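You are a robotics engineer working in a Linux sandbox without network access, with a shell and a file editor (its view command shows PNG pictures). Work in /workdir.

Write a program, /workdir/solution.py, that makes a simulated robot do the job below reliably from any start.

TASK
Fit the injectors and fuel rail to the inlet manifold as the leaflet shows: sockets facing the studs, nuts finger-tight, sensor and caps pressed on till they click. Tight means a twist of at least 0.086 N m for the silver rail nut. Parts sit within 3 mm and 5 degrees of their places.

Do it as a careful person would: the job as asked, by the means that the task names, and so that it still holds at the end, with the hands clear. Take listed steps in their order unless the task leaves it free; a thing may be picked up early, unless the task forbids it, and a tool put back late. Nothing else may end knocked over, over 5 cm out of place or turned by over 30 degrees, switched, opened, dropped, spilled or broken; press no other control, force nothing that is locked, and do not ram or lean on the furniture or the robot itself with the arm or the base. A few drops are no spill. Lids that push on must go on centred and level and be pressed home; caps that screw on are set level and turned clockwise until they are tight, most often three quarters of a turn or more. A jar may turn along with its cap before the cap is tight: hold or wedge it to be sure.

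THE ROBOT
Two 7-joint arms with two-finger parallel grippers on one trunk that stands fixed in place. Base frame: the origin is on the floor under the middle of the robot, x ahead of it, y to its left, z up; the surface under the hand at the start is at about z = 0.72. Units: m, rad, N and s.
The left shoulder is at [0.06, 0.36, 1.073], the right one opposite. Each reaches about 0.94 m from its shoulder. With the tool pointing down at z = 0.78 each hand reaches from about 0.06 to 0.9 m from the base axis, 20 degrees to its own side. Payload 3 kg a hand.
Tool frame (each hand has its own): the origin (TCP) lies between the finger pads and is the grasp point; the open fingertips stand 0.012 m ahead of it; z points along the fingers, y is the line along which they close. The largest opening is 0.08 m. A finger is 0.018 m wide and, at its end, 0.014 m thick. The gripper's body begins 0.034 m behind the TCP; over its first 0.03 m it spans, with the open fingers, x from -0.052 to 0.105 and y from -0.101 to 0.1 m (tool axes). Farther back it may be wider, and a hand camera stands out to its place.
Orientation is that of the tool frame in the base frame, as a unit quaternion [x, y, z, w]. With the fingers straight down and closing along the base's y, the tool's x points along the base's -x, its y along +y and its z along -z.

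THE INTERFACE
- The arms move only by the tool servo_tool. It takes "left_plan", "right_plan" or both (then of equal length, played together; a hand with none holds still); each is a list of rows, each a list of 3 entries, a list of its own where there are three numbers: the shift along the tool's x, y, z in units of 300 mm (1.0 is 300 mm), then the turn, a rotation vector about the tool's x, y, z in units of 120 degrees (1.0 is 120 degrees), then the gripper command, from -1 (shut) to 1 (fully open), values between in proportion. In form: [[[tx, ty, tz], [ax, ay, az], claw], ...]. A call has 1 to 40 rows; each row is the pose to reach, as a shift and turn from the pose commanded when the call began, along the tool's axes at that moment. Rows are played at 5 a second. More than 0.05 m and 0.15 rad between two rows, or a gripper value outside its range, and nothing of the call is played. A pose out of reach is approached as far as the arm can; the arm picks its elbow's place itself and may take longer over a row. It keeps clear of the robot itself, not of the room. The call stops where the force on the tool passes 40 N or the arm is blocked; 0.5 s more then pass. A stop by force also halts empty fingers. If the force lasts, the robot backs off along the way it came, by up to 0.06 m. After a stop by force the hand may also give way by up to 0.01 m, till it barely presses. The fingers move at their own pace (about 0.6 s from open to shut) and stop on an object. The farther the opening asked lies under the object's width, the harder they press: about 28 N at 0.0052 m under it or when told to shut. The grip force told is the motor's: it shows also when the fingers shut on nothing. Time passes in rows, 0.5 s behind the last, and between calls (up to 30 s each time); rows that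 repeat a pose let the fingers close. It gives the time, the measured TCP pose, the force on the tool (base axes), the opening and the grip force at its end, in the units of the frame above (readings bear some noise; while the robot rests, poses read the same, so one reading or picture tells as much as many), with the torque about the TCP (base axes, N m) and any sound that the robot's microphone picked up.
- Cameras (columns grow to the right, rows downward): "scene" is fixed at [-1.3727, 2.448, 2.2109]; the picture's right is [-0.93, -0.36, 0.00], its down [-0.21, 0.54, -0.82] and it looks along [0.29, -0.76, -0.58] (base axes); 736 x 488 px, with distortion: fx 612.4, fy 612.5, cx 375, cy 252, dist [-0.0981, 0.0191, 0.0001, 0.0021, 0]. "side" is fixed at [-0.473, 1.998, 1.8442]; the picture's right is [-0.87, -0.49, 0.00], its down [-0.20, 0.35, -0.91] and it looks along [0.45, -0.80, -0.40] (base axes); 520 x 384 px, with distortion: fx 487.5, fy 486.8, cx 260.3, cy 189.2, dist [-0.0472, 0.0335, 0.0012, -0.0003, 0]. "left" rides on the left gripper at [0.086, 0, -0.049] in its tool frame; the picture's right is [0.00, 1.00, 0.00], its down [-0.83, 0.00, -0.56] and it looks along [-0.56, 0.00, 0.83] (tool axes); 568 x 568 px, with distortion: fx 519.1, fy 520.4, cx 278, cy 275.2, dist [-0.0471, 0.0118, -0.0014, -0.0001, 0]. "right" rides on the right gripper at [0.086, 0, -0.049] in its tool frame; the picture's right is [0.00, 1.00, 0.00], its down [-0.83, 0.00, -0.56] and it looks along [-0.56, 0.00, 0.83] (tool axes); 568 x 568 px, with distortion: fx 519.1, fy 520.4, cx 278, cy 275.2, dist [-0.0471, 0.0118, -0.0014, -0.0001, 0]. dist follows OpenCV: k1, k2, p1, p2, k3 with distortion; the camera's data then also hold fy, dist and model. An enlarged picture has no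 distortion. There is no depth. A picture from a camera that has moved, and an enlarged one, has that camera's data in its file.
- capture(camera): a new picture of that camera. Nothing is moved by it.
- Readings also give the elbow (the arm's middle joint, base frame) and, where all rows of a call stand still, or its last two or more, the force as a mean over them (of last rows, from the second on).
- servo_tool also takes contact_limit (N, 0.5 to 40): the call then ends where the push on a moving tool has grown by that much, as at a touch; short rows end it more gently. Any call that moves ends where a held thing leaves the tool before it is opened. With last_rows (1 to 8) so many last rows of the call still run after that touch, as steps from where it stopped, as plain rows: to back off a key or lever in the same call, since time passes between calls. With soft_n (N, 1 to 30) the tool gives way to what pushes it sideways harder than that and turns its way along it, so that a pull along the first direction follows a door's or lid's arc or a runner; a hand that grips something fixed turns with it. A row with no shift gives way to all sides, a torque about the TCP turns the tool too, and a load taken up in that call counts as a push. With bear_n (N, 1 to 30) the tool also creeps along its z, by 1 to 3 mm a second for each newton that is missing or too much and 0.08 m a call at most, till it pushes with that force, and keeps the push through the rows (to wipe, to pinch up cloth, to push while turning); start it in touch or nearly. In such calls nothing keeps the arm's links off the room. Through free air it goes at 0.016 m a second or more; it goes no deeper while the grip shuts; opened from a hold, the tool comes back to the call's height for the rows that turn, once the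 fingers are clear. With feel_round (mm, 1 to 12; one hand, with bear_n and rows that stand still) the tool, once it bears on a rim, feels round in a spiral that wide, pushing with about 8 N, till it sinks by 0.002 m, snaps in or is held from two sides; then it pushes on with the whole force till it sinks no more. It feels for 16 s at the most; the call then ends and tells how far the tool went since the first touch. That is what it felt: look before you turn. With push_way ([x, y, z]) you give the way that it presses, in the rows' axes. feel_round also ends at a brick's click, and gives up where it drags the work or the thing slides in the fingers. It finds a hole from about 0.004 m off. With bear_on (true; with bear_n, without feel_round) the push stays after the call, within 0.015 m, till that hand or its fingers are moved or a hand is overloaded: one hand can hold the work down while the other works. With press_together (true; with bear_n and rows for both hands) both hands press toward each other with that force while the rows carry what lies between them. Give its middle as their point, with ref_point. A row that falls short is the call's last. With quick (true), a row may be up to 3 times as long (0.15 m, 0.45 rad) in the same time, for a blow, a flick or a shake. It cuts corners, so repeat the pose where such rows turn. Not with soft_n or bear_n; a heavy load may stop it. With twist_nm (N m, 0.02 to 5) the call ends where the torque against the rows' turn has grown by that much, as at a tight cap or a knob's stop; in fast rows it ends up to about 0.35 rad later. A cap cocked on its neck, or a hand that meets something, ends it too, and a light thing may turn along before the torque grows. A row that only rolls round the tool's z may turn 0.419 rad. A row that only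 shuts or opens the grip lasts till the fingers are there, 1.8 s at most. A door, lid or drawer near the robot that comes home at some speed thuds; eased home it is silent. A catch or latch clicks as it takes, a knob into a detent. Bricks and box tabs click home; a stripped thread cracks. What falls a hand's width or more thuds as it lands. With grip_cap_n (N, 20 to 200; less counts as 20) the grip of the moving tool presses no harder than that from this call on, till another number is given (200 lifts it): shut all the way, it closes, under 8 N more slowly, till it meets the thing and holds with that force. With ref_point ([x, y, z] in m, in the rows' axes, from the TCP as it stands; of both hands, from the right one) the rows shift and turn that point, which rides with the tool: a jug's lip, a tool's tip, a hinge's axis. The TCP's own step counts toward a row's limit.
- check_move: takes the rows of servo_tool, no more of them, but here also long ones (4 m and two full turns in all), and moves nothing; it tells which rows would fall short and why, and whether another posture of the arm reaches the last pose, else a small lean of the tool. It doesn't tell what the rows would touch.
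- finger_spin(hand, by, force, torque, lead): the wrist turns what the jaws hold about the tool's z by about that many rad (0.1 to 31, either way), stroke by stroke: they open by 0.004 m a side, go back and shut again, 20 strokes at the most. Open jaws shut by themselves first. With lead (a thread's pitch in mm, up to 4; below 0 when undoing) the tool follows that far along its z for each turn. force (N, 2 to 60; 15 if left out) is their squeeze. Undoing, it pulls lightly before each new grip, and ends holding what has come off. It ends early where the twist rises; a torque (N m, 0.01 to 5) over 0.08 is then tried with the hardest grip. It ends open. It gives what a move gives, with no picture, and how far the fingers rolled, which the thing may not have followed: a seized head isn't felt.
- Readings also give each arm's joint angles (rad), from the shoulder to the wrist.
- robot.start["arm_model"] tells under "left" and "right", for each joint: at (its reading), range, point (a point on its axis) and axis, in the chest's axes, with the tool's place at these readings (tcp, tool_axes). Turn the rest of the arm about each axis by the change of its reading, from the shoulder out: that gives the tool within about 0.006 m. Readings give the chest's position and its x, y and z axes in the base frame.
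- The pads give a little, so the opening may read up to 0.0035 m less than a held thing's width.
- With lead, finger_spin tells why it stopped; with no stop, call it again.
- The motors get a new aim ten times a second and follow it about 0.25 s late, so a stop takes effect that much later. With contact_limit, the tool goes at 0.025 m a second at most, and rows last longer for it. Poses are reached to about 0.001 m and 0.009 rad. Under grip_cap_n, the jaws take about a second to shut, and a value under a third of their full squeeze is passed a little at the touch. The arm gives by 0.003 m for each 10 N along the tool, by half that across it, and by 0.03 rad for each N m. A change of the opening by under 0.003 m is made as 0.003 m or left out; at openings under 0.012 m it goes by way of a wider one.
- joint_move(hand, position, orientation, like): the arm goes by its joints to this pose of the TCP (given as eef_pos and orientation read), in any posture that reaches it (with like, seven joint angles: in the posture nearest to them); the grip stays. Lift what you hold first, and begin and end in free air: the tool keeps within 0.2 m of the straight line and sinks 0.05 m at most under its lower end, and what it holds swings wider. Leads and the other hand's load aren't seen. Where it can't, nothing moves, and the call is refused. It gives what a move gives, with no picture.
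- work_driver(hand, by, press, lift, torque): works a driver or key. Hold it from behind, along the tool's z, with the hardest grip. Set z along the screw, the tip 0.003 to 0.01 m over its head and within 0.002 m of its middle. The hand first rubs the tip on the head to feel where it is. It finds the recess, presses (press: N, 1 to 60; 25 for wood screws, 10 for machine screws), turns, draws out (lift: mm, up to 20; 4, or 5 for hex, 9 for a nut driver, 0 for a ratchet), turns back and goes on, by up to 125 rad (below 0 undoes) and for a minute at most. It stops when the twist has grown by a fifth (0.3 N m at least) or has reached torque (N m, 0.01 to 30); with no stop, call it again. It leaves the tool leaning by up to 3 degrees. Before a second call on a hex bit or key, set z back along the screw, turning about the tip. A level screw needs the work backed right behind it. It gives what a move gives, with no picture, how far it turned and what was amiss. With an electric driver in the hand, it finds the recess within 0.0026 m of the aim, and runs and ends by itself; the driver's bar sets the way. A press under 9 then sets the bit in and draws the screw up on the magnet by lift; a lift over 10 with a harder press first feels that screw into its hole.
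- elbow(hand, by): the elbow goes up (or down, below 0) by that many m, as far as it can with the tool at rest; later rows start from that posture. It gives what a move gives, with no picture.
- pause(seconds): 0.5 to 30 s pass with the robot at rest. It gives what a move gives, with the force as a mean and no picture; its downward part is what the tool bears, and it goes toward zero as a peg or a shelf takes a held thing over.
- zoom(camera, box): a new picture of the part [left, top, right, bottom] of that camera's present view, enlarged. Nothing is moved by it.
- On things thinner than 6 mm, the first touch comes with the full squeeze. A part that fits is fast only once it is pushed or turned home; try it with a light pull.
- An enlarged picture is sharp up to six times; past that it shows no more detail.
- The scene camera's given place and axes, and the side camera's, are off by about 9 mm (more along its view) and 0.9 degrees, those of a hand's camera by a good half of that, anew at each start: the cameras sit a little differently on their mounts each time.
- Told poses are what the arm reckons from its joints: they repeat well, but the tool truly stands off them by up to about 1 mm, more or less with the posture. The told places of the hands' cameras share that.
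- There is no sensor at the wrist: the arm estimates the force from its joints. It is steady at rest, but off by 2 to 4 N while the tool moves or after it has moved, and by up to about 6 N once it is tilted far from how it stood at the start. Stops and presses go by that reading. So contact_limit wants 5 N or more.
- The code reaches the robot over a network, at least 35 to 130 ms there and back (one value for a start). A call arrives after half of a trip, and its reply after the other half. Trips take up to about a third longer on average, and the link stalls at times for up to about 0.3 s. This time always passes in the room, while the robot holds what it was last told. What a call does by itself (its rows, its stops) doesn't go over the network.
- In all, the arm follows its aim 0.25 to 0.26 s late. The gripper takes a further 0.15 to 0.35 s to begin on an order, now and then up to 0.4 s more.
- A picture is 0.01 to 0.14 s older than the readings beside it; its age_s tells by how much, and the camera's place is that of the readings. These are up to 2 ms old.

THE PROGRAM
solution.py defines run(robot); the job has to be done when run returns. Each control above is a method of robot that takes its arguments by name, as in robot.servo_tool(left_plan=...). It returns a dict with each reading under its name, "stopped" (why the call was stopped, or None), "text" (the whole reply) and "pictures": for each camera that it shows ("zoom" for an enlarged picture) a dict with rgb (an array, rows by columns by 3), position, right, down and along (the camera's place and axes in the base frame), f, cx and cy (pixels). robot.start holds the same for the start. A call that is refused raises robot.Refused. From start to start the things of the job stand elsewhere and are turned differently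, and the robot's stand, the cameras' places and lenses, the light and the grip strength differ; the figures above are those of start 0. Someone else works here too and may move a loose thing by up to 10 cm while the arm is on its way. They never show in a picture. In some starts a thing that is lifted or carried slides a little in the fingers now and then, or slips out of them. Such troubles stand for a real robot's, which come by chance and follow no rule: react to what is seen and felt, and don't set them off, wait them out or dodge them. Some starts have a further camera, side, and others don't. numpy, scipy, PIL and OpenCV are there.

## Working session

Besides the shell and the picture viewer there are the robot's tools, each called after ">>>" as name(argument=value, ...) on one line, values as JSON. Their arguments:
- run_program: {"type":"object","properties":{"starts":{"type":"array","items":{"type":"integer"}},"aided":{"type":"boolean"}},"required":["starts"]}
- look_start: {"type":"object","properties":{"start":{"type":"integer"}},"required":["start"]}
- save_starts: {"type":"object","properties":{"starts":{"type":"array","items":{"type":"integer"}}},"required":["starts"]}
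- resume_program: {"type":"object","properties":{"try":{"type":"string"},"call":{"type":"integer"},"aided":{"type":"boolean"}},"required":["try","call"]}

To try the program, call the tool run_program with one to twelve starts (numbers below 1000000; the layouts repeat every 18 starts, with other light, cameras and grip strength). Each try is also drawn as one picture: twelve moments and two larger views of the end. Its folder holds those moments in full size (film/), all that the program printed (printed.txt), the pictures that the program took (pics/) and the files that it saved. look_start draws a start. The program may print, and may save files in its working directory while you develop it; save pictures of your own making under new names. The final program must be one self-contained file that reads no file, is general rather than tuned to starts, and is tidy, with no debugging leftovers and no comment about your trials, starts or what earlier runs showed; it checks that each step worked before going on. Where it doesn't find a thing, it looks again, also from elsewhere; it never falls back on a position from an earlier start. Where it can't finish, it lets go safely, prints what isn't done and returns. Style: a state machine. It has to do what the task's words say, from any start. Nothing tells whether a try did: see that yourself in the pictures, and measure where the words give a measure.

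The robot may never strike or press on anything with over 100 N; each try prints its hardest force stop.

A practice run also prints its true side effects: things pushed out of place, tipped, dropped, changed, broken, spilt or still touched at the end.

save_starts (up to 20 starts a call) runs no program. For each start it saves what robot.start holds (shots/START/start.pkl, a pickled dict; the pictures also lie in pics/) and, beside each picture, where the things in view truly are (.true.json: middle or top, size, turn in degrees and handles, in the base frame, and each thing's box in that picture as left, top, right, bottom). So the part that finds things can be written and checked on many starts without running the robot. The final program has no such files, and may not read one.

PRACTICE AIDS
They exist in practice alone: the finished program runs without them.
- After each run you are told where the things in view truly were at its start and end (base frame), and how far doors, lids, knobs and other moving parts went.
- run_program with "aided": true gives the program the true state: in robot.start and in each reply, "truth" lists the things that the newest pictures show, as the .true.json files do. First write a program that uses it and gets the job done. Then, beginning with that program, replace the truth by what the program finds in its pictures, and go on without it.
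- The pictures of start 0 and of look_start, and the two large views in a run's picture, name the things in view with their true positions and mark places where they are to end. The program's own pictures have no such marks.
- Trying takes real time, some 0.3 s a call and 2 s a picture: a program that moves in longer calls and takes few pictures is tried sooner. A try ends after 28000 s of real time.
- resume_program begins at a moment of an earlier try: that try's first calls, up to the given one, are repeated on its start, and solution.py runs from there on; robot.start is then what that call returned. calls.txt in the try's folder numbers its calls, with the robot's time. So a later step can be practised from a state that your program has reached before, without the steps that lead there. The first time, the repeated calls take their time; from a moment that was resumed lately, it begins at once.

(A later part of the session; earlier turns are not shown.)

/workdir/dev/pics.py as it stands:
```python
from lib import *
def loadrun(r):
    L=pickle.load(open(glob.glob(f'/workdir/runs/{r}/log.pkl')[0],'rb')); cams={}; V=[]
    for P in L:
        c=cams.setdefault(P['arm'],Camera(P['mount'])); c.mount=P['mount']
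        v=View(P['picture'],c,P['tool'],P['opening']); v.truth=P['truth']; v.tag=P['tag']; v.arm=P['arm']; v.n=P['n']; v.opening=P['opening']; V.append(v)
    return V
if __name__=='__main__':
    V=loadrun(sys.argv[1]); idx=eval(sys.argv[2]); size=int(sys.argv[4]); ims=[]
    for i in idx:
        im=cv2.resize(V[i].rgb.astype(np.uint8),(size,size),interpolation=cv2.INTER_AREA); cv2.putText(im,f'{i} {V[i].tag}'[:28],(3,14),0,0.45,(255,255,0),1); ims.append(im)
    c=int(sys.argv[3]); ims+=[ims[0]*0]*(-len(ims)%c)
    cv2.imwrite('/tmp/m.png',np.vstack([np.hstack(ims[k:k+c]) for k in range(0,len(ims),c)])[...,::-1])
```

```bash
cd /workdir && sed -n 160,180p src/g_job.py; cat src/d_bench.py
```

```text
    def choose(self):
        """Take the leaflet's next seat, and plan a hop for one of the parts that fit it."""
        seat = next((seat for seat in self.seats if seat.part is None), None)
        if seat is not self.seat:
            self.seat, self.shunned = seat, []
            self.review_due |= seat is None or seat.kind is RAIL
        if self.review_due:
            return self.review
        if seat is None:
            return self.finish
        parts = self.bench.loose(seat.kind)
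        if not parts:
            return self.search
        if self.hop is not None and self.hop.part in parts and not self.shunned:
            parts = [self.hop.part]
        routes = {part: self.planner(part).route(part.pose, seat, part.standing) for part in parts}
        self.hemmed = next((part for part, hop in routes.items() if hop is None), None)
        if self.hemmed is not None:
            return self.extract if self.hemmed.inspected else self.inspect
        self.hop = (max if seat.kind is INJECTOR and not self.shunned else min)(routes.values(), key=lambda hop: hop.cost)
        return self.approach
# ---------------------------------------------------------------------------------------------
# What is where on the bench
# ---------------------------------------------------------------------------------------------

BENCH_HEIGHT = 0.72
LEVEL, FREE = (0, 1, 5), range(6)


@dataclass(eq=False)
class Part:
    kind: Kind
    pose: np.ndarray
    views: list = field(default_factory=list)
    trust: float = 1.0      # how well it fits its pictures
    merit: float = 0.0      # how much of them it explains
    sharp: float = 0.0      # the share of its edges that they show
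    fitted: bool = False
    standing: bool = False  # in a hole or on a peg
    inspected: bool = False
    clicked: bool = False
    refusals: int = 0       # how often no grip was found for it

    @property
    def point(self):
        return apply(self.pose, self.kind.key)

    @property
    def solids(self):
        return self.kind.shape.placed(self.pose)


def blobs(mask):
    """The middles and areas of the connected pieces of a mask."""
    mask = cv2.morphologyEx(mask.astype(np.uint8), cv2.MORPH_OPEN, np.ones((3, 3)))
    _, _, stats, middles = cv2.connectedComponentsWithStats(mask)
    return list(zip(middles[1:], stats[1:, cv2.CC_STAT_AREA]))


def pixels_of(mask, step=4):
    return np.argwhere(mask[::step, ::step])[:, ::-1] * float(step)


def is_reversed(cap, T, views):
    """Whether the end of a cap that faces a camera has a hole where it should be plain, or the other way round."""
    facings = [unit(view.eye - apply(T, cap.key)) @ T[:3, 2] for view in views]
    facing, view = max(zip(facings, views), key=lambda entry: abs(entry[0]))
    end = spread_out(spins(12), np.outer((1, 2.5, 4, 5), EX) * MM) + 2 * cap.key * (facing > 0)
    brightness = cv2.remap(view.tones[..., 2], view.project(apply(T, end))[0].astype(np.float32), None, cv2.INTER_LINEAR)
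    return abs(facing) > 0.45 and (brightness.std() < 0.2) != (facing > 0)


class Bench:
    """The bench top with the manifold, its holders, the leaflet and the parts."""

    def __init__(self):
        self.height = BENCH_HEIGHT
        self.outline = self.manifold = self.leaflet = None
        self.parts = []
        self.refuted = []       # parts that a closer look has not borne out

    @property
    def fixture(self):
        if self.manifold is None:
            return []
        return [solid for shape in (MANIFOLD, RACK, BLOCK) for solid in shape.placed(self.manifold)]

    @property
    def card(self):
        return [] if self.leaflet is None else LEAFLET.placed(self.leaflet)

    def solids(self, without=None):
        return self.fixture + self.card + [solid for part in self.parts if part is not without for solid in part.solids]

    def counted(self, kind):
        """The parts of a kind but for those that no grip reaches, which may not be real."""
        return [part for part in self.parts if part.kind is kind and part.refusals < 3]

    def loose(self, kind):
        return [part for part in self.counted(kind) if not part.fitted]

    def missing(self, kind):
        return kind.count - len(self.counted(kind))

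    def ground(self, view, pixels):
        rays = view.rays(pixels)
        return view.eye + rays * ((self.height - view.eye[2]) / np.minimum(rays[..., 2:], -1e-3))

    def inset(self, points):
        """How far points lie inside the edge of the bench top."""
        sides = unit(np.roll(self.outline, -1, 0) - self.outline)
        to = points[..., None, :2] - self.outline
        return (sides[:, 0] * to[..., 1] - sides[:, 1] * to[..., 0]).min(-1)

    def hazard(self, points):
        """How badly a part would fare that fell from points: between the runners, behind the plenum or off the bench."""
        height, local = np.maximum(points[:, 2] - self.height, 0), apply(inverse(self.manifold), points)[:, :2]

        def nearness(outside, scatter):
            return 1 / (1 + np.exp(np.clip(outside / scatter, -20, 20)))
        pits = nearness((np.abs(local - (0.009, 0)) - (0.066, 0.078)).max(1), 0.003 + 0.05 * height)
        behind = nearness(np.maximum(0.075 - local[:, 0], np.abs(local[:, 1]) - 0.3), 0.01 + 0.1 * height)
        edge = nearness(self.inset(points) - 0.04, 0.01 + 0.15 * height)
        return 0.02 + 0.15 * height + pits + 0.3 * behind + edge

    def top_mask(self, view):
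        """The pixels whose rays end well within the bench top."""
        points = self.ground(view, np.stack(np.meshgrid(*(np.arange(0, n, 8.0) + 4 for n in view.size)), -1))
        return cv2.resize((self.inset(points) >= 0.02).astype(np.uint8), tuple(view.size), interpolation=cv2.INTER_NEAREST) > 0

    def find_outline(self, views):
        points = []
        for view in views:
            plain = (np.abs(view.tones[..., :2]) < 0.05).all(-1).astype(np.uint8)
            plain = cv2.morphologyEx(cv2.medianBlur(plain, 5), cv2.MORPH_OPEN, np.ones((31, 31)))
            points.append(self.ground(view, pixels_of(plain))[:, :2])
        points = np.vstack(points)
        self.outline = cv2.convexHull(points[norm(points) < 1.6].astype(np.float32))[:, 0].astype(float)

    def find_large(self, shape, colour, views, starts):
        """Place a large thing that stands on the bench where most of its colour is seen."""
        masks = [self.top_mask(view) & ~silhouette(view, self.fixture + view.fingers, 8) for view in views]
        seen = [self.ground(view, pixels_of(cv2.medianBlur(((likeness(view.tones, colour) > 0) & mask).astype(np.uint8), 15)))
                for view, mask in zip(views, masks)]
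        if sum(map(len, seen)) < 300:
            return None
        middle = np.median(np.vstack(seen), 0)
        best = np.argsort([-(norm(points - middle) < shape.radius).sum() for points in seen])[:3]
        patches = [Patch(views[k], shape, middle, 0.08, mask=masks[k]) for k in best]
        poses = [pose(None, middle) @ spin @ shift(-x) for spin in spins(18) for x in starts]
        poses.sort(key=lambda T: -sum(patch.score(T) for patch in patches))
        _, T = max((climb(patches, T, shape.middle, LEVEL, 32 * MM, 1 * MM) for T in poses[:6]), key=lambda found: found[0])
        return T if quality(patches, T) > 0.4 else None

    def patches(self, kind, point, views, part=None, slack=8 * MM):
        known = self.solids(part)
        ahead = [(view, point + unit(view.eye - point) * 12 * MM) for view in views]
        near = sorted((view for view, front in ahead if view.shows(front, known)), key=lambda view: norm(view.eye - point))
        slack += norm(kind.key - kind.shape.middle)
        return [Patch(view, kind.shape, point, slack, known) for view in near[:3]]

    def in_sight(self, part, camera):
        eye = camera[:3, 3]
        return not hidden(self.solids(part), eye, (part.point + unit(eye - part.point) * 12 * MM)[None])[0]

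    def leans(self, kind, T):
        """Whether a part may rest on the manifold or a holder and not just on the bench."""
        return distance(self.fixture, apply(T, kind.shape.skin)).min() < 1.5 * MM

    def explain(self, kind, view, pixel, views):
        """The part of a kind that best explains a blob."""
        options = []
        for point in self.seeds(kind, view, pixel, views):
            patches = self.patches(kind, point, views)
            raised = point[2] > self.height + 20 * MM or distance(self.fixture, point) < 12 * MM
            found = []
            for rest in kind.rests if patches else ():
                height = apply(rest, kind.key)[2]
                x, y, z = (point if raised else view.on_level(pixel, self.height + height)) - height * EZ
                upright = kind.symmetry > 1 and abs(rest[2, 2]) > 0.99
                poses = [shift(x, y, z) @ spin @ rest for spin in spins(1 if upright else 18)]
                if raised and not upright:
                    poses += [T @ shift(*kind.key) @ turn(tip * np.cross(rest[2, :3], EZ)) @ shift(*-kind.key)
                              for T in poses for tip in (-0.6, 0.6)]
                poses.sort(key=lambda T: -sum(patch.score(T) for patch in patches))
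                found += [climb(patches, T, kind.key, FREE if raised else LEVEL, kind.shape.radius / 5, 0.4 * MM)
                          for T in poses[:2]]
            found.sort(key=lambda entry: -entry[0])
            options += [self.judge(kind, T, patches, raised) for score, T in found[:4] if score > max(0.8 * found[0][0], 0)]
        return max((part for part in options if not self.is_decoy(part)), key=lambda part: part.merit, default=None)

    def judge(self, kind, T, patches, raised, part=None):
        """Fit a part's edges, and weigh how well it then explains the pictures."""
        views, blockers = [patch.view for patch in patches], self.solids(part)
        free = raised or self.leans(kind, T)
        spread = (2, 2, 3, 6, 6, 6) if free else (2, 2, 0.3, 0, 0, 6)
        if not free and kind is NUT:
            spread = (2, 2, 0.3, 0, 0, 30) if abs(T[2, 2]) > 0.9 else (2, 2, 1, 10, 10, 10)
        T, found = fit_edges(kind.shape, T, views, spread, 1.5 * MM, blockers=blockers)
        shown = max(patch.best_score(T)[1] for patch in patches)
        spill = np.mean([patch.spill(T, kind.colour) for patch in patches])
        trust = (quality(patches, T) - spill) * min(1.0, shown / 0.6) * min(1.0, found / 0.5) ** 2
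        area = sum(patch.score(T) for patch in patches) / sum(patch.weight * patch.best_score(T)[1] + 1e-6 for patch in patches)
        usual = any(angle(T[2, :3], up) < 12 * DEG for up in kind.ups[:kind.usual])
        merit = max(area, 0) * (found + 0.3) * (1 - spill) * (1.12 if usual else 1) * (0.95 if raised else 1)
        return Part(kind, T, views, trust, merit, found)

    def refit(self, part, views):
        """The part as new views show it, together with its old ones; None if they show that it isn't there."""
        kind = part.kind
        fresh = self.patches(kind, part.point, views, part)
        if not fresh:
            return part
        raised = part.standing or part.fitted or self.leans(kind, part.pose)
        patches = self.patches(kind, part.point, views + part.views, part) if raised else fresh
        starts = part.pose, climb(patches, part.pose, kind.key, FREE if raised else LEVEL, 2 * MM)[1]
        seen = max((self.judge(kind, T, patches, raised, part) for T in starts), key=lambda seen: seen.sharp)
        if not raised and (kind.symmetry > 1 or seen.sharp < 0.4):
            rival = max((self.judge(kind, T, fresh, False, part) for T in self.rivals(part, fresh)), key=lambda rival: rival.sharp)
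            seen = rival if rival.sharp > seen.sharp + 0.04 else seen
        if raised and len(views) > 1 and seen.sharp < 0.5:
            point = self.focus(part, views)
            if there := self.patches(kind, point, views, part):
                rival = self.tumbled(part, point, self.patches(kind, point, views + part.views, part))
                if rival.sharp > seen.sharp + 0.04 and rival.trust > 0.1 and not self.is_decoy(rival):
                    seen, fresh = rival, there
        if kind in CAPS and is_reversed(kind, seen.pose, [patch.view for patch in fresh]):
            seen.pose = kind.reversed(seen.pose)
        faintest, palest = (0.25, -0.3) if kind is NUT else (0.3, -0.05)        # a nut mirrors the bench
        return seen if seen.sharp > faintest and quality(fresh, seen.pose) > palest else None

    def rivals(self, part, patches):
        """For each way to rest on the bench, the poses near a part whose edges the pictures bear out best."""
        kind, views, known = part.kind, [patch.view for patch in patches], self.solids(part)
        steps = np.arange(-16, 16, 1.2) * MM
        shifts = np.array(list(itertools.product(steps, steps, [0])))
        for rest in kind.rests:
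            upright = kind.symmetry > 1 and abs(rest[2, 2]) > 0.99
            turns = spins(ROUND // kind.symmetry, 2 * math.pi / kind.symmetry) if upright else spins(ROUND)
            yield from match_edges(kind.shape, shift(*part.point[:2], self.height) @ turns @ rest, shifts, views, known)[:2]

    def focus(self, part, views):
        """The place near a part where all views show its colour."""
        points = part.point + lattice(24 * MM, 3 * MM)
        votes = -norm(points - part.point) - 9 * ((distance(self.fixture, points) < 3 * MM) | (points[:, 2] < self.height + 3 * MM))
        for view in views:
            pixels, depth = view.project(points)
            fit = cv2.GaussianBlur(likeness(view.tones, part.kind.colour), (0, 0), 4 * MM * view.f / depth.mean())
            votes += (cv2.remap(fit, pixels[None].astype(np.float32), None, cv2.INTER_LINEAR)[0] + 1) * view.frames(points)
        return points[votes.argmax()]

    def tumbled(self, part, point, patches):
        """The part as it fits best round a point, in any attitude."""
        kind, views, rolls = part.kind, [patch.view for patch in patches], 1 if part.kind.symmetry > 1 else 8
        poses = [shift(*point) @ heading @ turn(tilt * DEG * EY) @ roll @ shift(*-kind.key)
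                 for tilt in range(0, 181, 30) for heading in spins(12 if tilt % 180 else 1) for roll in spins(rolls)]
        poses.sort(key=lambda T: -sum(patch.score(T) for patch in patches))
        starts, found = [climb(patches, T, kind.key, FREE, 3 * MM, 0.4 * MM)[1] for T in poses[:8]], []
        for _ in range(3):
            found += [self.judge(kind, T, patches, True, part) for T in starts]
            best = max(found, key=lambda seen: seen.sharp)
            starts = match_edges(kind.shape, best.pose @ spins(3 * rolls), lattice(3 * MM, 0.75 * MM), views, self.solids(part))[:3]
        return best

    def in_hand(self, part, view, width):
        """The pose of a held part, which may have slid, swung or been squashed between the pads, and whether it is sure."""
        kind, shape, known, across = part.kind, part.kind.shape, self.solids(part), view.tool[:3, 1]
        down = unit(np.cross(across, np.cross(-EZ, across)))
        frame = pose(np.column_stack([np.cross(across, down), across, down]), view.tool[:3, 3])
        squash = min(view.opening / width, 1) if kind is SEAL else 1
        guess = view.tool @ np.diag([1, squash, 1, 1]) @ inverse(view.tool) @ part.pose
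        spread = (0.15, 0.3, 1.5, 0.3, 0.3, 0.3) if kind is SEAL else (1, 0.3, 1.5, 0.7, 4, 3 if kind is INJECTOR else 0.7)
        fits = [fit_edges(shape, guess, [view], spread, 1.5 * MM, frame, known)]
        if fits[0][1] < 0.6:
            swings, strays = (range(-20, 21, 4), np.arange(-12, 12.1, 0.5)) if shape.radius > 0.02 else ([0], [0])
            poses = [frame @ shift(z=slid * MM) @ turn(swung * DEG * EY) @ inverse(frame) @ guess
                     for slid in range(0, 22, 3) for swung in swings]
            starts = match_edges(shape, poses, np.outer(strays, frame[:3, 0]) * MM, [view], known)[:2 + len(swings) // 2]
            fits += [fit_edges(shape, T, [view], spread, 1.5 * MM, frame, known) for T in starts]
        patches = [Patch(view, shape, apply(guess, shape.middle), 20 * MM, known)]
        merits = [4 * found + quality(patches, T) - 0.3 * (k > 0) for k, (T, found) in enumerate(fits)]
        T, found = fits[np.argmax(merits)]
        return T @ inverse(guess) @ part.pose, found > (0.2 if kind is SEAL else 0.33)

    def near_seat(self, part, home, views):
        """The pose of a part that should sit at home, but may stand proud or turned; None if it isn't there."""
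        shape, known = part.kind.shape, self.solids(part)
        patches = [Patch(view, shape, apply(home, shape.middle), 15 * MM, known) for view in views]
        proud = max((climb(patches, moved(home, by * EZ), part.kind.key, (2, 3, 4, 5), 2 * MM) for by in (0, 6 * MM, 12 * MM)),
                    key=lambda found: found[0])[1]
        spread = (0.7, 0.7, 2, 2, 2, 30 if part.kind is NUT else 5)
        turns = {NUT: (0, 20, 40), INJECTOR: (0, -9, 9), SENSOR: (0, -9, 9)}.get(part.kind, (0,))
        starts = [home @ turn(by * DEG * EZ) for by in turns]
        fits = [fit_edges(shape, T, views, spread, 1.5 * MM, blockers=known) for T in (proud, *starts)]
        sunk = [apply(home, shape.middle)[2] - apply(T, shape.middle)[2] > 3 * MM for T, _ in fits]
        merits = [found + quality(patches, T) - 0.1 * (k == 0) - 0.3 * sunk[k] for k, (T, found) in enumerate(fits)]
        return fits[np.argmax(merits)][0] if max(merits) > 0.45 else None

    def drift(self, view, shape):
        """By how much a close view shows the fixture off its known place, as the arm's own errors make it."""
        blockers = [solid for part in self.parts for solid in part.solids]
        T, found = fit_edges(shape, self.manifold, [view], (0.8, 0.8, 0.6, 0, 0, 0), 1.2 * MM, blockers=blockers)
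        return (T[:3, 3] - self.manifold[:3, 3]) * (found > 0.35)

    def seeds(self, kind, view, pixel, views):
        """Where along a blob's ray a part may be: on the bench, or on the fixture if other views agree."""
        low = view.on_level(pixel, self.height + apply(kind.rests[0], kind.key)[2])
        points = low + unit(view.eye - low) * np.arange(4, 170, 2)[:, None] * MM
        room = distance(self.fixture, points)
        if room.min() < 0:
            points, room = points[np.flatnonzero(room < 0)[-1]:], room[np.flatnonzero(room < 0)[-1]:]
        if not ((room > 3 * MM) & (room < 18 * MM)).any():
            return [low]
        points = points[(room > 3 * MM) & (room < 18 * MM)]
        votes = -points[:, 2]
        for other in views:
            pixels = other.project(points)[0][:, None] + list(itertools.product((-4, 0, 4), repeat=2))
            tones = cv2.remap(other.tones, pixels.astype(np.float32), None, cv2.INTER_LINEAR)
            votes = votes + (likeness(tones, kind.colour).mean(1) + 1) * other.frames(points)
        return [low, points[votes.argmax()]]

    def scan(self, views, fresh=None):
        """Add the parts that the views, or the fresh ones among them, show and that aren't known yet."""
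        fresh = fresh or views
        tops = [self.top_mask(view) & ~silhouette(view, self.card + view.fingers, 5) for view in fresh]
        for colour in (BLUE, YELLOW, GREEN, RED, BLACK, METAL):
            kinds = [kind for kind in KINDS if kind.colour == colour and (self.missing(kind) or self.loose(kind))]
            wanted = any(self.missing(kind) for kind in kinds)
            found = []
            for view, top in zip(fresh, tops) if kinds else ():
                alike = (GREY,) if colour in (BLACK, METAL) else (colour,)
                skip = [solid for solid in self.fixture if not wanted or solid.colour in alike]
                skip += [solid for part in self.parts for solid in part.solids]
                for pixel, area in blobs((likeness(view.tones, colour) > 0) & top & ~silhouette(view, skip, 3)):
                    found.append((area * (view.project(self.ground(view, pixel))[1] / view.f / MM) ** 2, pixel, view))
            for area, pixel, view in sorted(found, key=lambda blob: -blob[0]):
                column, row = pixel.round().astype(int)
                if silhouette(view, [solid for part in self.parts for solid in part.solids], 4)[row, column]:
                    continue
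                options = [self.explain(kind, view, pixel, views) for kind in kinds
                           if 0.1 < area / (math.pi * kind.shape.radius * min(kind.shape.radius, 12 * MM) / MM ** 2) < 2]
                if options := [part for part in options if part and part.trust > 0.2]:
                    self.add(max(options, key=lambda part: part.merit), views)

    def is_decoy(self, part):
        """Whether a part is rather a shadow on the manifold, has twice been refuted there, or lies where none can."""
        x, y, _ = np.abs(apply(inverse(self.manifold), part.point) - (0.02, 0, 0))
        buried = (distance(self.fixture, apply(part.pose, part.kind.shape.skin)) < -2 * MM).mean() > 0.15
        shadow = part.kind.colour in (BLACK, METAL) and (buried or x < 0.085 and y < (0.13 if part.trust < 0.55 else 0.078))
        refuted = sum(other.kind is part.kind and norm(other.point - part.point) < 0.01
                      and angle(other.pose[2, :3], part.pose[2, :3]) < 15 * DEG for other in self.refuted)
        return shadow or refuted > 1 or distance(self.fixture, part.point) < -4.5 * MM or self.inset(part.point) < 0.012

    def forget(self, part):
        self.parts.remove(part)
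        self.refuted.append(Part(part.kind, part.pose))

    def add(self, part, views):
        """Enter a part; if there are too many of its kind, drop the one that is least sure."""
        self.parts.append(part)
        if self.missing(part.kind) < 0:
            def sureness(other):
                unseen = not any(view in other.views for view in views)
                return other.trust - (0.4 if unseen and norm(other.point - part.point) < 0.12 else 0)
            self.parts.remove(min(self.loose(part.kind), key=sureness))
```

>>> run_program(starts=[127,131,132,133,134,135,136,137])

```text
start 127: the program ran to its end; ended at 1102 s after 401 calls; force stops 0; side effects: none; picture: runs/030_start127/film.png
truly, at the start (base frame, m): injector seal middle [0.734, 0.302, 0.726], turned 134.0 degrees; fuel injector middle [0.478, 0.269, 0.728], turned -31.0 degrees; injector seal middle [0.769, 0.23, 0.726], turned 174.0 degrees; fuel injector middle [0.732, 0.143, 0.728], turned 41.0 degrees; injector seal middle [0.441, 0.184, 0.726], turned -57.0 degrees; fuel injector middle [0.409, 0.107, 0.728], turned -75.0 degrees; rail spacer middle [0.54, -0.415, 0.735], turned -35.0 degrees; rail spacer middle [0.49, 0.057, 0.735], turned -137.0 degrees; fuel rail middle [0.673, -0.227, 0.74], turned 131.0 degrees; silver rail nut middle [0.537, -0.35, 0.725], turned 153.0 degrees; silver rail nut middle [0.475, -0.169, 0.725], turned -27.0 degrees; air sensor middle [0.397, 0.343, 0.731], turned 21.0 degrees; yellow vacuum cap middle [0.609, -0.431, 0.728], turned -168.0 degrees; red valve cap middle [0.531, 0.186, 0.728], turned -86.0 degrees
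truly, at the end (base frame, m): injector seal middle [0.578, -0.098, 0.782], turned 105.0 degrees; fuel injector middle [0.572, -0.02, 0.804], turned -89.0 degrees; injector seal middle [0.578, 0.059, 0.782], turned 73.0 degrees; fuel injector middle [0.572, -0.098, 0.804], turned -90.0 degrees; injector seal middle [0.578, -0.02, 0.782], turned -62.0 degrees; fuel injector middle [0.571, 0.058, 0.804], turned -89.0 degrees; rail spacer middle [0.538, 0.02, 0.843], turned 1.0 degrees; rail spacer middle [0.537, -0.059, 0.843], turned -140.0 degrees; fuel rail middle [0.559, -0.009, 0.854], turned -90.0 degrees; silver rail nut middle [0.538, 0.019, 0.868], turned 164.0 degrees; silver rail nut middle [0.538, -0.059, 0.868], turned -47.0 degrees; air sensor middle [0.646, 0.04, 0.802], turned -89.0 degrees; yellow vacuum cap middle [0.653, -0.08, 0.801], turned 129.0 degrees; red valve cap middle [0.578, -0.108, 0.871], turned -87.0 degrees
The job is done.

start 131: the program ran to its end; ended at 1049 s after 401 calls; force stops 0; side effects: none; picture: runs/030_start131/film.png
truly, at the start (base frame, m): injector seal middle [0.828, 0.177, 0.726], turned 98.0 degrees; fuel injector middle [0.513, 0.403, 0.728], turned -137.0 degrees; injector seal middle [0.514, 0.284, 0.726], turned -176.0 degrees; fuel injector middle [0.898, 0.329, 0.728], turned 29.0 degrees; injector seal middle [0.593, 0.152, 0.726], turned 168.0 degrees; fuel injector middle [0.52, 0.064, 0.728], turned 13.0 degrees; rail spacer middle [0.763, -0.186, 0.735], turned -48.0 degrees; rail spacer middle [0.755, -0.247, 0.735], turned 109.0 degrees; fuel rail middle [0.692, -0.303, 0.74], turned -89.0 degrees; silver rail nut middle [0.828, -0.356, 0.725], turned -174.0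 degrees; silver rail nut middle [0.598, -0.203, 0.725], turned -32.0 degrees; air sensor middle [0.627, 0.35, 0.731], turned 63.0 degrees; yellow vacuum cap middle [0.497, -0.267, 0.728], turned -165.0 degrees; red valve cap middle [0.655, 0.187, 0.728], turned -107.0 degrees
truly, at the end (base frame, m): injector seal middle [0.678, 0.058, 0.782], turned 107.0 degrees; fuel injector middle [0.671, 0.058, 0.804], turned -89.0 degrees; injector seal middle [0.678, -0.019, 0.782], turned -179.0 degrees; fuel injector middle [0.671, -0.098, 0.804], turned -89.0 degrees; injector seal middle [0.678, -0.097, 0.782], turned 176.0 degrees; fuel injector middle [0.671, -0.02, 0.804], turned -89.0 degrees; rail spacer middle [0.638, 0.02, 0.843], turned -46.0 degrees; rail spacer middle [0.638, -0.058, 0.843], turned 115.0 degrees; fuel rail middle [0.659, -0.008, 0.854], turned -90.0 degrees; air sensor middle [0.746, 0.04, 0.802], turned -90.0 degrees; red valve cap middle [0.678, -0.107, 0.871], turned -110.0 degrees
The seal is not home yet
The job is done.

start 132: the program ran to its end; ended at 992 s after 377 calls; force stops 0; side effects: none; picture: runs/030_start132/film.png
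truly, at the start (base frame, m): injector seal middle [0.612, 0.368, 0.726], turned -71.0 degrees; fuel injector middle [0.673, 0.473, 0.748], turned 165.0 degrees; injector seal middle [0.576, 0.291, 0.726], turned 41.0 degrees; fuel injector middle [0.406, 0.455, 0.728], turned -56.0 degrees; injector seal middle [0.572, 0.246, 0.726], turned -16.0 degrees; fuel injector middle [0.601, 0.607, 0.728], turned -74.0 degrees; rail spacer middle [0.444, 0.072, 0.735], turned -63.0 degrees; rail spacer middle [0.414, -0.227, 0.735], turned 146.0 degrees; fuel rail middle [0.646, -0.202, 0.74], turned -88.0 degrees; silver rail nut middle [0.426, -0.041, 0.725], turned 75.0 degrees; silver rail nut middle [0.562, -0.311, 0.725], turned 125.0 degrees; air sensor middle [0.587, 0.504, 0.731], turned -174.0 degrees; yellow vacuum cap middle [0.731, -0.111, 0.728], turned 169.0 degrees; red valve cap middle [0.391, 0.243, 0.728], turned 37.0 degrees
truly, at the end (base frame, m): injector seal middle [0.628, 0.002, 0.782], turned -99.0 degrees; fuel injector middle [0.621, 0.158, 0.804], turned -90.0 degrees; injector seal middle [0.628, 0.08, 0.782], turned 77.0 degrees; fuel injector middle [0.621, 0.002, 0.804], turned -90.0 degrees; injector seal middle [0.628, 0.158, 0.782], turned 50.0 degrees; fuel injector middle [0.621, 0.08, 0.804], turned -90.0 degrees; fuel rail middle [0.608, 0.091, 0.854], turned -90.0 degrees; air sensor middle [0.696, 0.14, 0.802], turned -90.0 degrees; red valve cap middle [0.627, -0.008, 0.871], turned 38.0 degrees
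The job is done.

start 133: the program ran to its end; ended at 1085 s after 403 calls; force stops 0; side effects: none; picture: runs/030_start133/film.png
truly, at the start (base frame, m): injector seal middle [0.452, 0.113, 0.726], turned -170.0 degrees; fuel injector middle [0.658, 0.191, 0.728], turned -81.0 degrees; injector seal middle [0.64, 0.522, 0.726], turned 14.0 degrees; fuel injector middle [0.553, 0.406, 0.728], turned 9.0 degrees; injector seal middle [0.506, 0.152, 0.726], turned -112.0 degrees; fuel injector middle [0.608, -0.092, 0.734], turned -57.0 degrees; rail spacer middle [0.555, 0.193, 0.735], turned -131.0 degrees; rail spacer middle [0.446, 0.054, 0.735], turned 11.0 degrees; fuel rail middle [0.6, -0.238, 0.74], turned 146.0 degrees; silver rail nut middle [0.758, -0.221, 0.725], turned -113.0 degrees; air sensor middle [0.743, 0.377, 0.731], turned 117.0 degrees; yellow vacuum cap middle [0.482, -0.016, 0.728], turned 114.0 degrees; red valve cap middle [0.511, 0.384, 0.728], turned 130.0 degrees; leaflet middle [0.91, -0.033, 0.853], turned -87.0 degrees
truly, at the end (base frame, m): fuel injector middle [0.621, -0.048, 0.804], turned -88.0 degrees; injector seal middle [0.628, 0.108, 0.782], turned 30.0 degrees; fuel injector middle [0.621, 0.108, 0.804], turned -90.0 degrees; injector seal middle [0.628, 0.03, 0.782], turned -102.0 degrees; fuel injector middle [0.622, 0.03, 0.804], turned -89.0 degrees; rail spacer middle [0.588, 0.07, 0.843], turned -126.0 degrees; rail spacer middle [0.587, -0.009, 0.843], turned -1.0 degrees; fuel rail middle [0.609, 0.041, 0.854], turned -90.0 degrees; silver rail nut middle [0.588, -0.009, 0.868], turned -120.0 degrees; silver rail nut middle [0.588, 0.069, 0.868], turned -48.0 degrees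; air sensor middle [0.696, 0.09, 0.802], turned -90.0 degrees; yellow vacuum cap middle [0.703, -0.03, 0.801], turned 110.0 degrees; red valve cap middle [0.628, -0.058, 0.871], turned 95.0 degrees
Trouble in carry: stopped in row 7 (right hand): the held thing left the tool; the commanded pose is now the measured one
The job is done.

start 134: the program ran to its end; ended at 1024 s after 374 calls; force stops 0; side effects: none; picture: runs/030_start134/film.png
truly, at the start (base frame, m): injector seal middle [0.469, 0.012, 0.726], turned 75.0 degrees; fuel injector middle [0.747, 0.491, 0.728], turned 19.0 degrees; injector seal middle [0.423, 0.252, 0.726], turned 139.0 degrees; fuel injector middle [0.405, 0.075, 0.728], turned -139.0 degrees; injector seal middle [0.538, 0.252, 0.726], turned -64.0 degrees; fuel injector middle [0.798, 0.38, 0.728], turned -29.0 degrees; rail spacer middle [0.727, -0.196, 0.735], turned 57.0 degrees; rail spacer middle [0.393, -0.167, 0.735], turned 49.0 degrees; fuel rail middle [0.557, -0.178, 0.74], turned -103.0 degrees; silver rail nut middle [0.655, -0.331, 0.725], turned 121.0 degrees; air sensor middle [0.41, 0.387, 0.731], turned -93.0 degrees; red valve cap middle [0.502, 0.315, 0.728], turned -154.0 degrees; leaflet middle [0.872, 0.026, 0.853], turned -87.0 degrees
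truly, at the end (base frame, m): fuel injector middle [0.572, 0.08, 0.804], turned -90.0 degrees; injector seal middle [0.578, 0.158, 0.782], turned 148.0 degrees; fuel injector middle [0.571, 0.158, 0.804], turned -90.0 degrees; fuel injector middle [0.572, 0.002, 0.804], turned -90.0 degrees; rail spacer middle [0.538, 0.041, 0.843], turned 72.0 degrees; rail spacer middle [0.537, 0.119, 0.843], turned 61.0 degrees; fuel rail middle [0.558, 0.091, 0.854], turned -90.0 degrees; air sensor middle [0.646, 0.14, 0.802], turned -90.0 degrees
The job is done.

start 135: the program ran to its end; ended at 1053 s after 384 calls; force stops 0; side effects: none; picture: runs/030_start135/film.png
truly, at the start (base frame, m): injector seal middle [0.573, 0.269, 0.726], turned 64.0 degrees; fuel injector middle [0.753, 0.318, 0.728], turned 7.0 degrees; injector seal middle [0.461, 0.008, 0.726], turned -94.0 degrees; fuel injector middle [0.66, 0.103, 0.728], turned -53.0 degrees; injector seal middle [0.474, 0.369, 0.726], turned -27.0 degrees; fuel injector middle [0.515, 0.169, 0.728], turned -150.0 degrees; rail spacer middle [0.502, -0.097, 0.735], turned -167.0 degrees; rail spacer middle [0.687, -0.246, 0.735], turned 142.0 degrees; fuel rail middle [0.678, -0.553, 0.74], turned -11.0 degrees; silver rail nut middle [0.395, -0.307, 0.725], turned -70.0 degrees; silver rail nut middle [0.597, -0.408, 0.725], turned -89.0 degrees; air sensor middle [0.792, 0.146, 0.731], turned -19.0 degrees; yellow vacuum cap middle [0.543, -0.279, 0.728], turned 106.0 degrees; red valve cap middle [0.57, 0.198, 0.728], turned 113.0 degrees
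truly, at the end (base frame, m): injector seal middle [0.628, -0.07, 0.782], turned 62.0 degrees; fuel injector middle [0.621, 0.008, 0.804], turned -90.0 degrees; fuel injector middle [0.621, -0.148, 0.804], turned -90.0 degrees; fuel injector middle [0.621, -0.07, 0.804], turned -90.0 degrees; rail spacer middle [0.589, -0.109, 0.843], turned -160.0 degrees; rail spacer middle [0.588, -0.03, 0.843], turned 166.0 degrees; fuel rail middle [0.608, -0.059, 0.854], turned -90.0 degrees; silver rail nut middle [0.588, -0.031, 0.868], turned -74.0 degrees; silver rail nut middle [0.588, -0.109, 0.868], turned -60.0 degrees; air sensor middle [0.696, -0.01, 0.802], turned -90.0 degrees; yellow vacuum cap middle [0.703, -0.13, 0.801], turned 66.0 degrees; red valve cap middle [0.628, -0.158, 0.871], turned 106.0 degrees
The job is done.

start 136: the program ran to its end; ended at 1038 s after 389 calls; force stops 0; side effects: none; picture: runs/030_start136/film.png
truly, at the start (base frame, m): injector seal middle [0.711, 0.132, 0.726], turned 138.0 degrees; fuel injector middle [0.559, 0.265, 0.728], turned 174.0 degrees; injector seal middle [0.723, 0.187, 0.726], turned -75.0 degrees; fuel injector middle [0.67, 0.503, 0.728], turned -179.0 degrees; injector seal middle [0.716, 0.262, 0.726], turned -150.0 degrees; fuel injector middle [0.609, 0.183, 0.728], turned -87.0 degrees; rail spacer middle [0.515, -0.273, 0.735], turned 108.0 degrees; rail spacer middle [0.433, -0.126, 0.735], turned -142.0 degrees; fuel rail middle [0.608, -0.249, 0.74], turned -90.0 degrees; silver rail nut middle [0.768, -0.267, 0.725], turned -43.0 degrees; silver rail nut middle [0.749, -0.211, 0.725], turned 170.0 degrees; air sensor middle [0.435, 0.115, 0.731], turned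 -51.0 degrees; yellow vacuum cap middle [0.452, -0.182, 0.728], turned -93.0 degrees; red valve cap middle [0.433, 0.236, 0.728], turned 162.0 degrees
truly, at the end (base frame, m): injector seal middle [0.578, 0.03, 0.782], turned 141.0 degrees; fuel injector middle [0.571, 0.03, 0.804], turned -90.0 degrees; injector seal middle [0.578, -0.048, 0.782], turned -91.0 degrees; fuel injector middle [0.572, 0.108, 0.804], turned -90.0 degrees; injector seal middle [0.578, 0.108, 0.782], turned -130.0 degrees; fuel injector middle [0.571, -0.048, 0.804], turned -90.0 degrees; rail spacer middle [0.539, 0.069, 0.843], turned 127.0 degrees; rail spacer middle [0.538, -0.009, 0.843], turned -148.0 degrees; fuel rail middle [0.558, 0.042, 0.854], turned -90.0 degrees; air sensor middle [0.646, 0.09, 0.802], turned -89.0 degrees; yellow vacuum cap middle [0.653, -0.03, 0.801], turned -118.0 degrees; red valve cap middle [0.578, -0.057, 0.871], turned 158.0 degrees
The job is done.

start 137: the program ran to its end; ended at 1226 s after 485 calls; force stops 0; side effects: none; picture: runs/030_start137/film.png
truly, at the start (base frame, m): injector seal middle [0.538, 0.447, 0.726], turned -53.0 degrees; fuel injector middle [0.607, 0.172, 0.756], turned 32.0 degrees; injector seal middle [0.429, 0.603, 0.726], turned 34.0 degrees; fuel injector middle [0.71, 0.437, 0.728], turned -112.0 degrees; injector seal middle [0.526, 0.562, 0.726], turned -87.0 degrees; fuel injector middle [0.462, 0.318, 0.728], turned -111.0 degrees; rail spacer middle [0.473, 0.026, 0.735], turned -147.0 degrees; rail spacer middle [0.638, -0.201, 0.735], turned 86.0 degrees; fuel rail middle [0.485, -0.306, 0.74], turned -20.0 degrees; silver rail nut middle [0.485, 0.159, 0.725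], turned -25.0 degrees; silver rail nut middle [0.647, -0.067, 0.725], turned 0.0 degrees; air sensor middle [0.495, 0.39, 0.731], turned -71.0 degrees; yellow vacuum cap middle [0.683, -0.173, 0.728], turned -12.0 degrees; red valve cap middle [0.694, 0.302, 0.728], turned -32.0 degrees
truly, at the end (base frame, m): injector seal middle [0.578, 0.052, 0.782], turned -119.0 degrees; fuel injector middle [0.571, 0.052, 0.804], turned -90.0 degrees; injector seal middle [0.578, 0.208, 0.782], turned 46.0 degrees; fuel injector middle [0.572, 0.208, 0.804], turned -90.0 degrees; injector seal middle [0.578, 0.13, 0.782], turned -45.0 degrees; fuel injector middle [0.571, 0.13, 0.804], turned -90.0 degrees; rail spacer middle [0.538, 0.092, 0.843], turned -157.0 degrees; rail spacer middle [0.538, 0.169, 0.843], turned 106.0 degrees; fuel rail middle [0.559, 0.142, 0.854], turned -90.0 degrees; silver rail nut middle [0.538, 0.169, 0.868], turned -137.0 degrees; air sensor middle [0.646, 0.19, 0.802], turned -90.0 degrees; yellow vacuum cap middle [0.653, 0.07, 0.801], turned -29.0 degrees; red valve cap middle [0.578, 0.043, 0.871], turned -45.0 degrees
Trouble in carry: stopped in row 10 (left hand): the held thing left the tool; the commanded pose is now the measured one
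Trouble in carry: stopped in row 26 (left hand): the held thing left the tool; the commanded pose is now the measured one
Trouble in carry: stopped in row 9 (right hand): the held thing left the tool; the commanded pose is now the measured one
Trouble in pick: the fuel rail has fallen back
The job is done.
```

```bash
cd /workdir && ls runs/030_start131 runs/030_start131/film | head -50; cat dev/odd.sh; dev/odd.sh 030
```

```text
runs/030_start131:
calls.txt
film
film.png
log.pkl
pics
printed.txt
snap.pkl
solution.py
texts.txt
trace.txt

runs/030_start131/film:
00_0s.png
01_24s.png
02_84s.png
03_112s.png
04_142s.png
05_204s.png
06_276s.png
07_386s.png
08_482s.png
09_654s.png
10_992s.png
11_1049s.png
#!/bin/sh
# the unusual lines of some runs' traces
for d in /workdir/runs/$1*; do echo "== $(basename $d) $(tail -1 $d/trace.txt)"; grep -n -E "TROUBLE|UNSURE|CRASH|REFUSED|near_seat 3|near_seat 4|near_seat . .* None|refit None| (extract|set_aside|replan|retighten|search|inspect)$|thud|passed its limit|blocked|cpu [3-9][0-9]\." $d/trace.txt | cut -c1-150 | tr -s ' ' | tr '\n' '|' ; echo; done
== 030_start127 END t 1101.5 real 1221
4: cpu 83.3|146: near_seat 3 spacer (array([ 0.1, 0.1, -0.3]), array([ 0.1, -0.1, -0. ]))|
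== 030_start131 END t 1048.9 real 1089
47: near_seat 3 seal (array([-0.9, -0.6, 2.5]), array([ 1.1, -5.8, 0. ]))|67:[32] t192 c105 p31 inspect|70:[34] t213 c110 p33 extract|
== 030_start132 END t 992.0 real 1029

== 030_start133 END t 1085.1 real 1156
4: cpu 32.1|212: TROUBLE stopped in row 7 (right hand): the held thing left the tool; the commanded pose is now the measured one|214:[105] t709 c283 p71 search|252: near_seat 3 red cap (array([-0.3, -0.5, 0.9]), array([ 0.3, 0.3, -0. ]))|
== 030_start134 END t 1023.5 real 1065
4: cpu 50.7|103:[53] t323 c153 p37 replan|139: near_seat 3 spacer (array([-0.4, -0.4, 0.2]), array([ 0.2, -0. , -0. ]))|267: near_seat 4 air sensor (array([ 0.1, -0.5, 0.4]), array([-1.3, 0.6, -0.3]))|
== 030_start135 END t 1053.2 real 1088
47:[24] t172 c84 p25 inspect|50:[26] t190 c88 p27 extract|219: near_seat 3 rail nut (array([ 0.2, -0.2, -0.1]), array([-0.5, -0.4, 14.4]))|
== 030_start136 END t 1037.9 real 1113
4: cpu 34.2|161: near_seat 3 spacer (array([-0.1, -0.6, 0.4]), array([ 0.1, -0.1, 0. ]))|
== 030_start137 END t 1226.1 real 1333
4: cpu 78.5|25: 59 servo_tool stopped in row 10 (left hand): the held thing left the tool; the commanded pose is now the measured one ['heard: thud']|26: TROUBLE stopped in row 10 (left hand): the held thing left the tool; the commanded pose is now the measured one|28:[14] t132 c61 p21 search|63:[32] t186 c98 p31 inspect|66:[34] t198 c102 p33 extract|134:[70] t390 c187 p47 replan|151: TROUBLE stopped in row 26 (left hand): the held thing left the tool; the commanded pose is now the measured one|153:[80] t423 c205 p51 search|195: TROUBLE stopped in row 9 (right hand): the held thing left the tool; the commanded pose is now the measured one|197:[102] t520 c260 p68 search|229: refit None|230:[116] t587 c307 p94 search|240: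 TROUBLE the fuel rail has fallen back|
```

View /workdir/runs/030_start132/film.png

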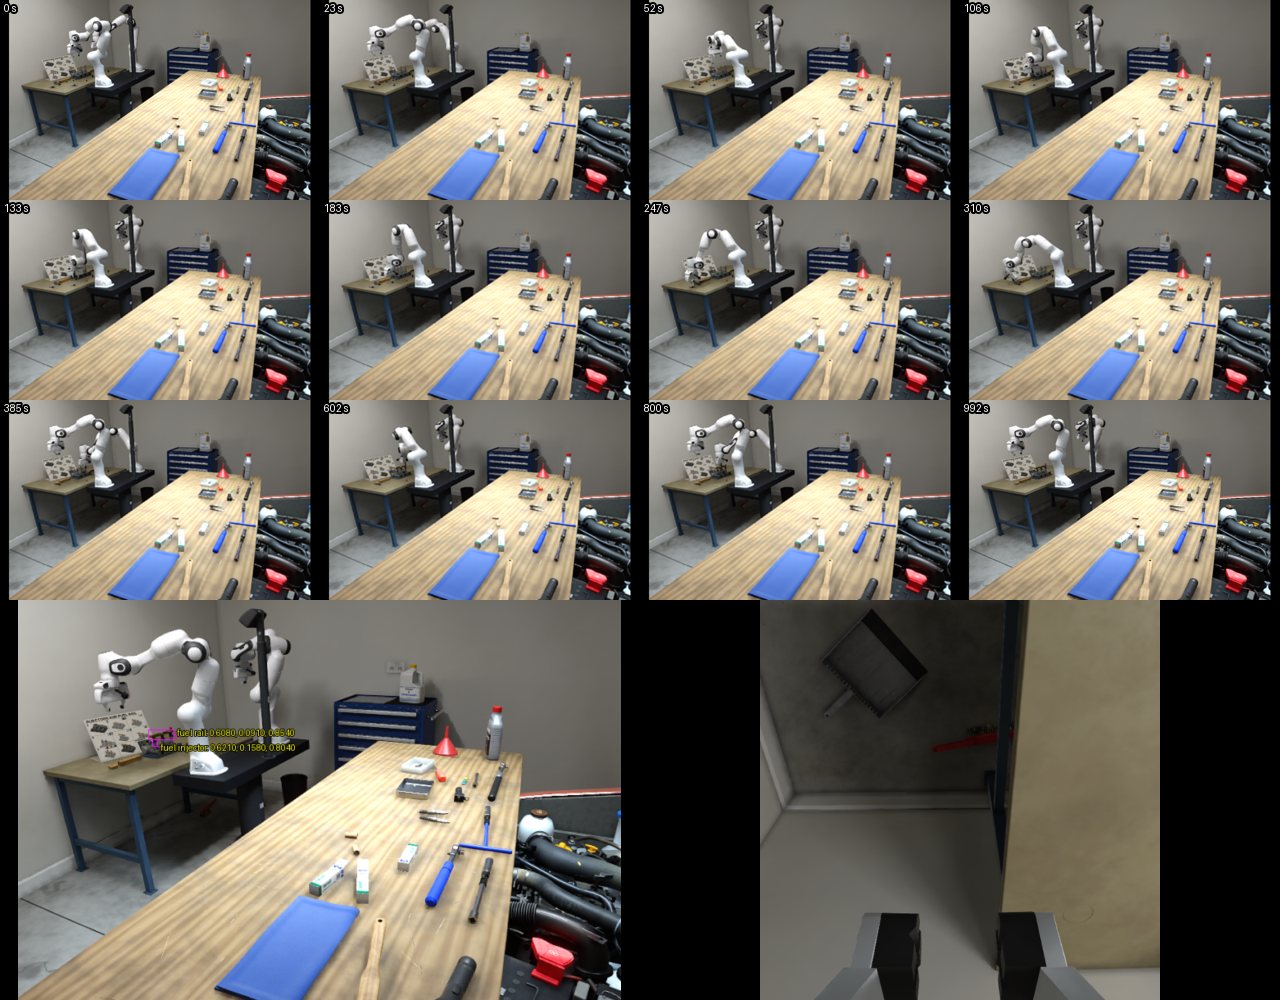

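```bash
cd /workdir && cat dev/rs.py; ls runs | tr '\n' ' '; ls runs/030_start132/pics | tail -5
```

```text
from pics import *
class R:
    def __init__(s,run):
        s.V=loadrun(run); s.S=pickle.load(open(glob.glob(f'/workdir/runs/{run}/snap.pkl')[0],'rb')); s.run=run
        s.n=int(glob.glob(f'/workdir/runs/{run}')[0].split('start')[1])
    def bench(s,k):
        S=s.S[k]; B=Bench(); B.manifold,B.leaflet,B.outline,B.height=S['manifold'],S['leaflet'],S['outline'],S['height']
        B.parts=[Part(KINDS[p['kind']],p['pose'],[s.V[i] for i in p['views']],p['trust'],0,0,p['fitted'],p['standing'],p['inspected'],p['clicked']) for p in S['parts']]
        for v in s.V:
            c=S['cams'][v.arm=='right']
            if c: v.camera.mount,v.camera.cast=c[0],c[1]
        return B
    def job(s,k):
        S=s.S[k]
        class F:
            class Refused(Exception): pass
            start=pickle.load(open(f'/workdir/shots/{s.n%18}/start.pkl','rb'))
        F.start.update(S['reading'])
        job=Job(F); B=job.bench=s.bench(k)
        for st,i in zip(job.seats,S['seats']): st.part=None if i is None else B.parts[i]
        for a,c in zip(job.arms,S['cams']):
            a.camera=Camera(c[0]); a.camera.cast=c[1]; a.told_mount=c[2]
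        job.arm=job.arms[S['arm']=='right']; job.views=None; job.home=S['home']
        job.held=None if S['held'] is None else B.parts[S['held']]
        job.seat=next((x for x in job.seats if x.part is None),None); h=S['hop']
        if h and h['part'] is not None: job.hop=Hop(**dict(h,arm=job.arms[h['arm']=='right'],part=B.parts[h['part']],seat=None if h['seat'] is None else (job.seats+HOLDERS)[h['seat']]))
        return job
def truth_near(v,p):
    return min(v.truth,key=lambda t:norm(np.array(t['centre'])-p)) if v.truth else None
def show(ims,c,size=400):
    ims=[cv2.resize(i,(size,size),interpolation=cv2.INTER_AREA) for i in ims]; ims+=[ims[0]*0]*(-len(ims)%c)
    cv2.imwrite('/tmp/m.png',np.vstack([np.hstack(ims[k:k+c]) for k in range(0,len(ims),c)])[...,::-1])
002_start0 003_start0 004_start0 004_start1 005_start0 005_start1 005_start2 005_start3 005_start4 005_start5 005_start6 005_start7 005_start8 006_start10 006_start11 006_start12 006_start13 006_start14 006_start15 006_start16 006_start17 006_start9 007_start0 008_start0 009_start0 009_start15 010_start1 010_start2 010_start3 010_start4 010_start5 010_start6 010_start7 010_start8 011_start10 011_start11 011_start12 011_start13 011_start14 011_start16 011_start17 011_start9 012_start2 013_start2 014_start2 015_start21 015_start26 016_start21 016_start26 016_start31 016_start34 017_start37 017_start39 017_start40 017_start43 017_start46 017_start49 017_start50 017_start52 018_start0 018_start11 018_start12 018_start15 018_start2 018_start5 018_start6 018_start9 019_start0 019_start1 019_start10 019_start12 019_start13 019_start3 019_start4 019_start8 020_start1 020_start10 020_start13 020_start14 020_start16 020_start3 020_start4 020_start7 021_start54 021_start56 021_start59 021_start60 021_start63 021_start65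 021_start66 021_start71 022_start73 022_start75 022_start76 022_start78 022_start79 022_start80 022_start82 022_start83 022_start85 022_start86 022_start87 022_start88 023_start86 024_start86 025_start90 025_start91 025_start92 025_start93 025_start94 025_start95 025_start96 025_start97 026_start100 026_start101 026_start102 026_start103 026_start104 026_start105 026_start98 026_start99 027_start101 027_start106 027_start108 027_start109 027_start110 027_start111 027_start112 027_start113 028_start114 028_start115 028_start116 028_start117 028_start118 028_start119 028_start120 028_start121 029_start122 029_start123 029_start124 029_start126 029_start127 029_start128 029_start129 029_start130 030_start127 030_start131 030_start132 030_start133 030_start134 030_start135 030_start136 030_start137 421_zoom.png
422_zoom.json
422_zoom.png
423_zoom.json
423_zoom.png
```

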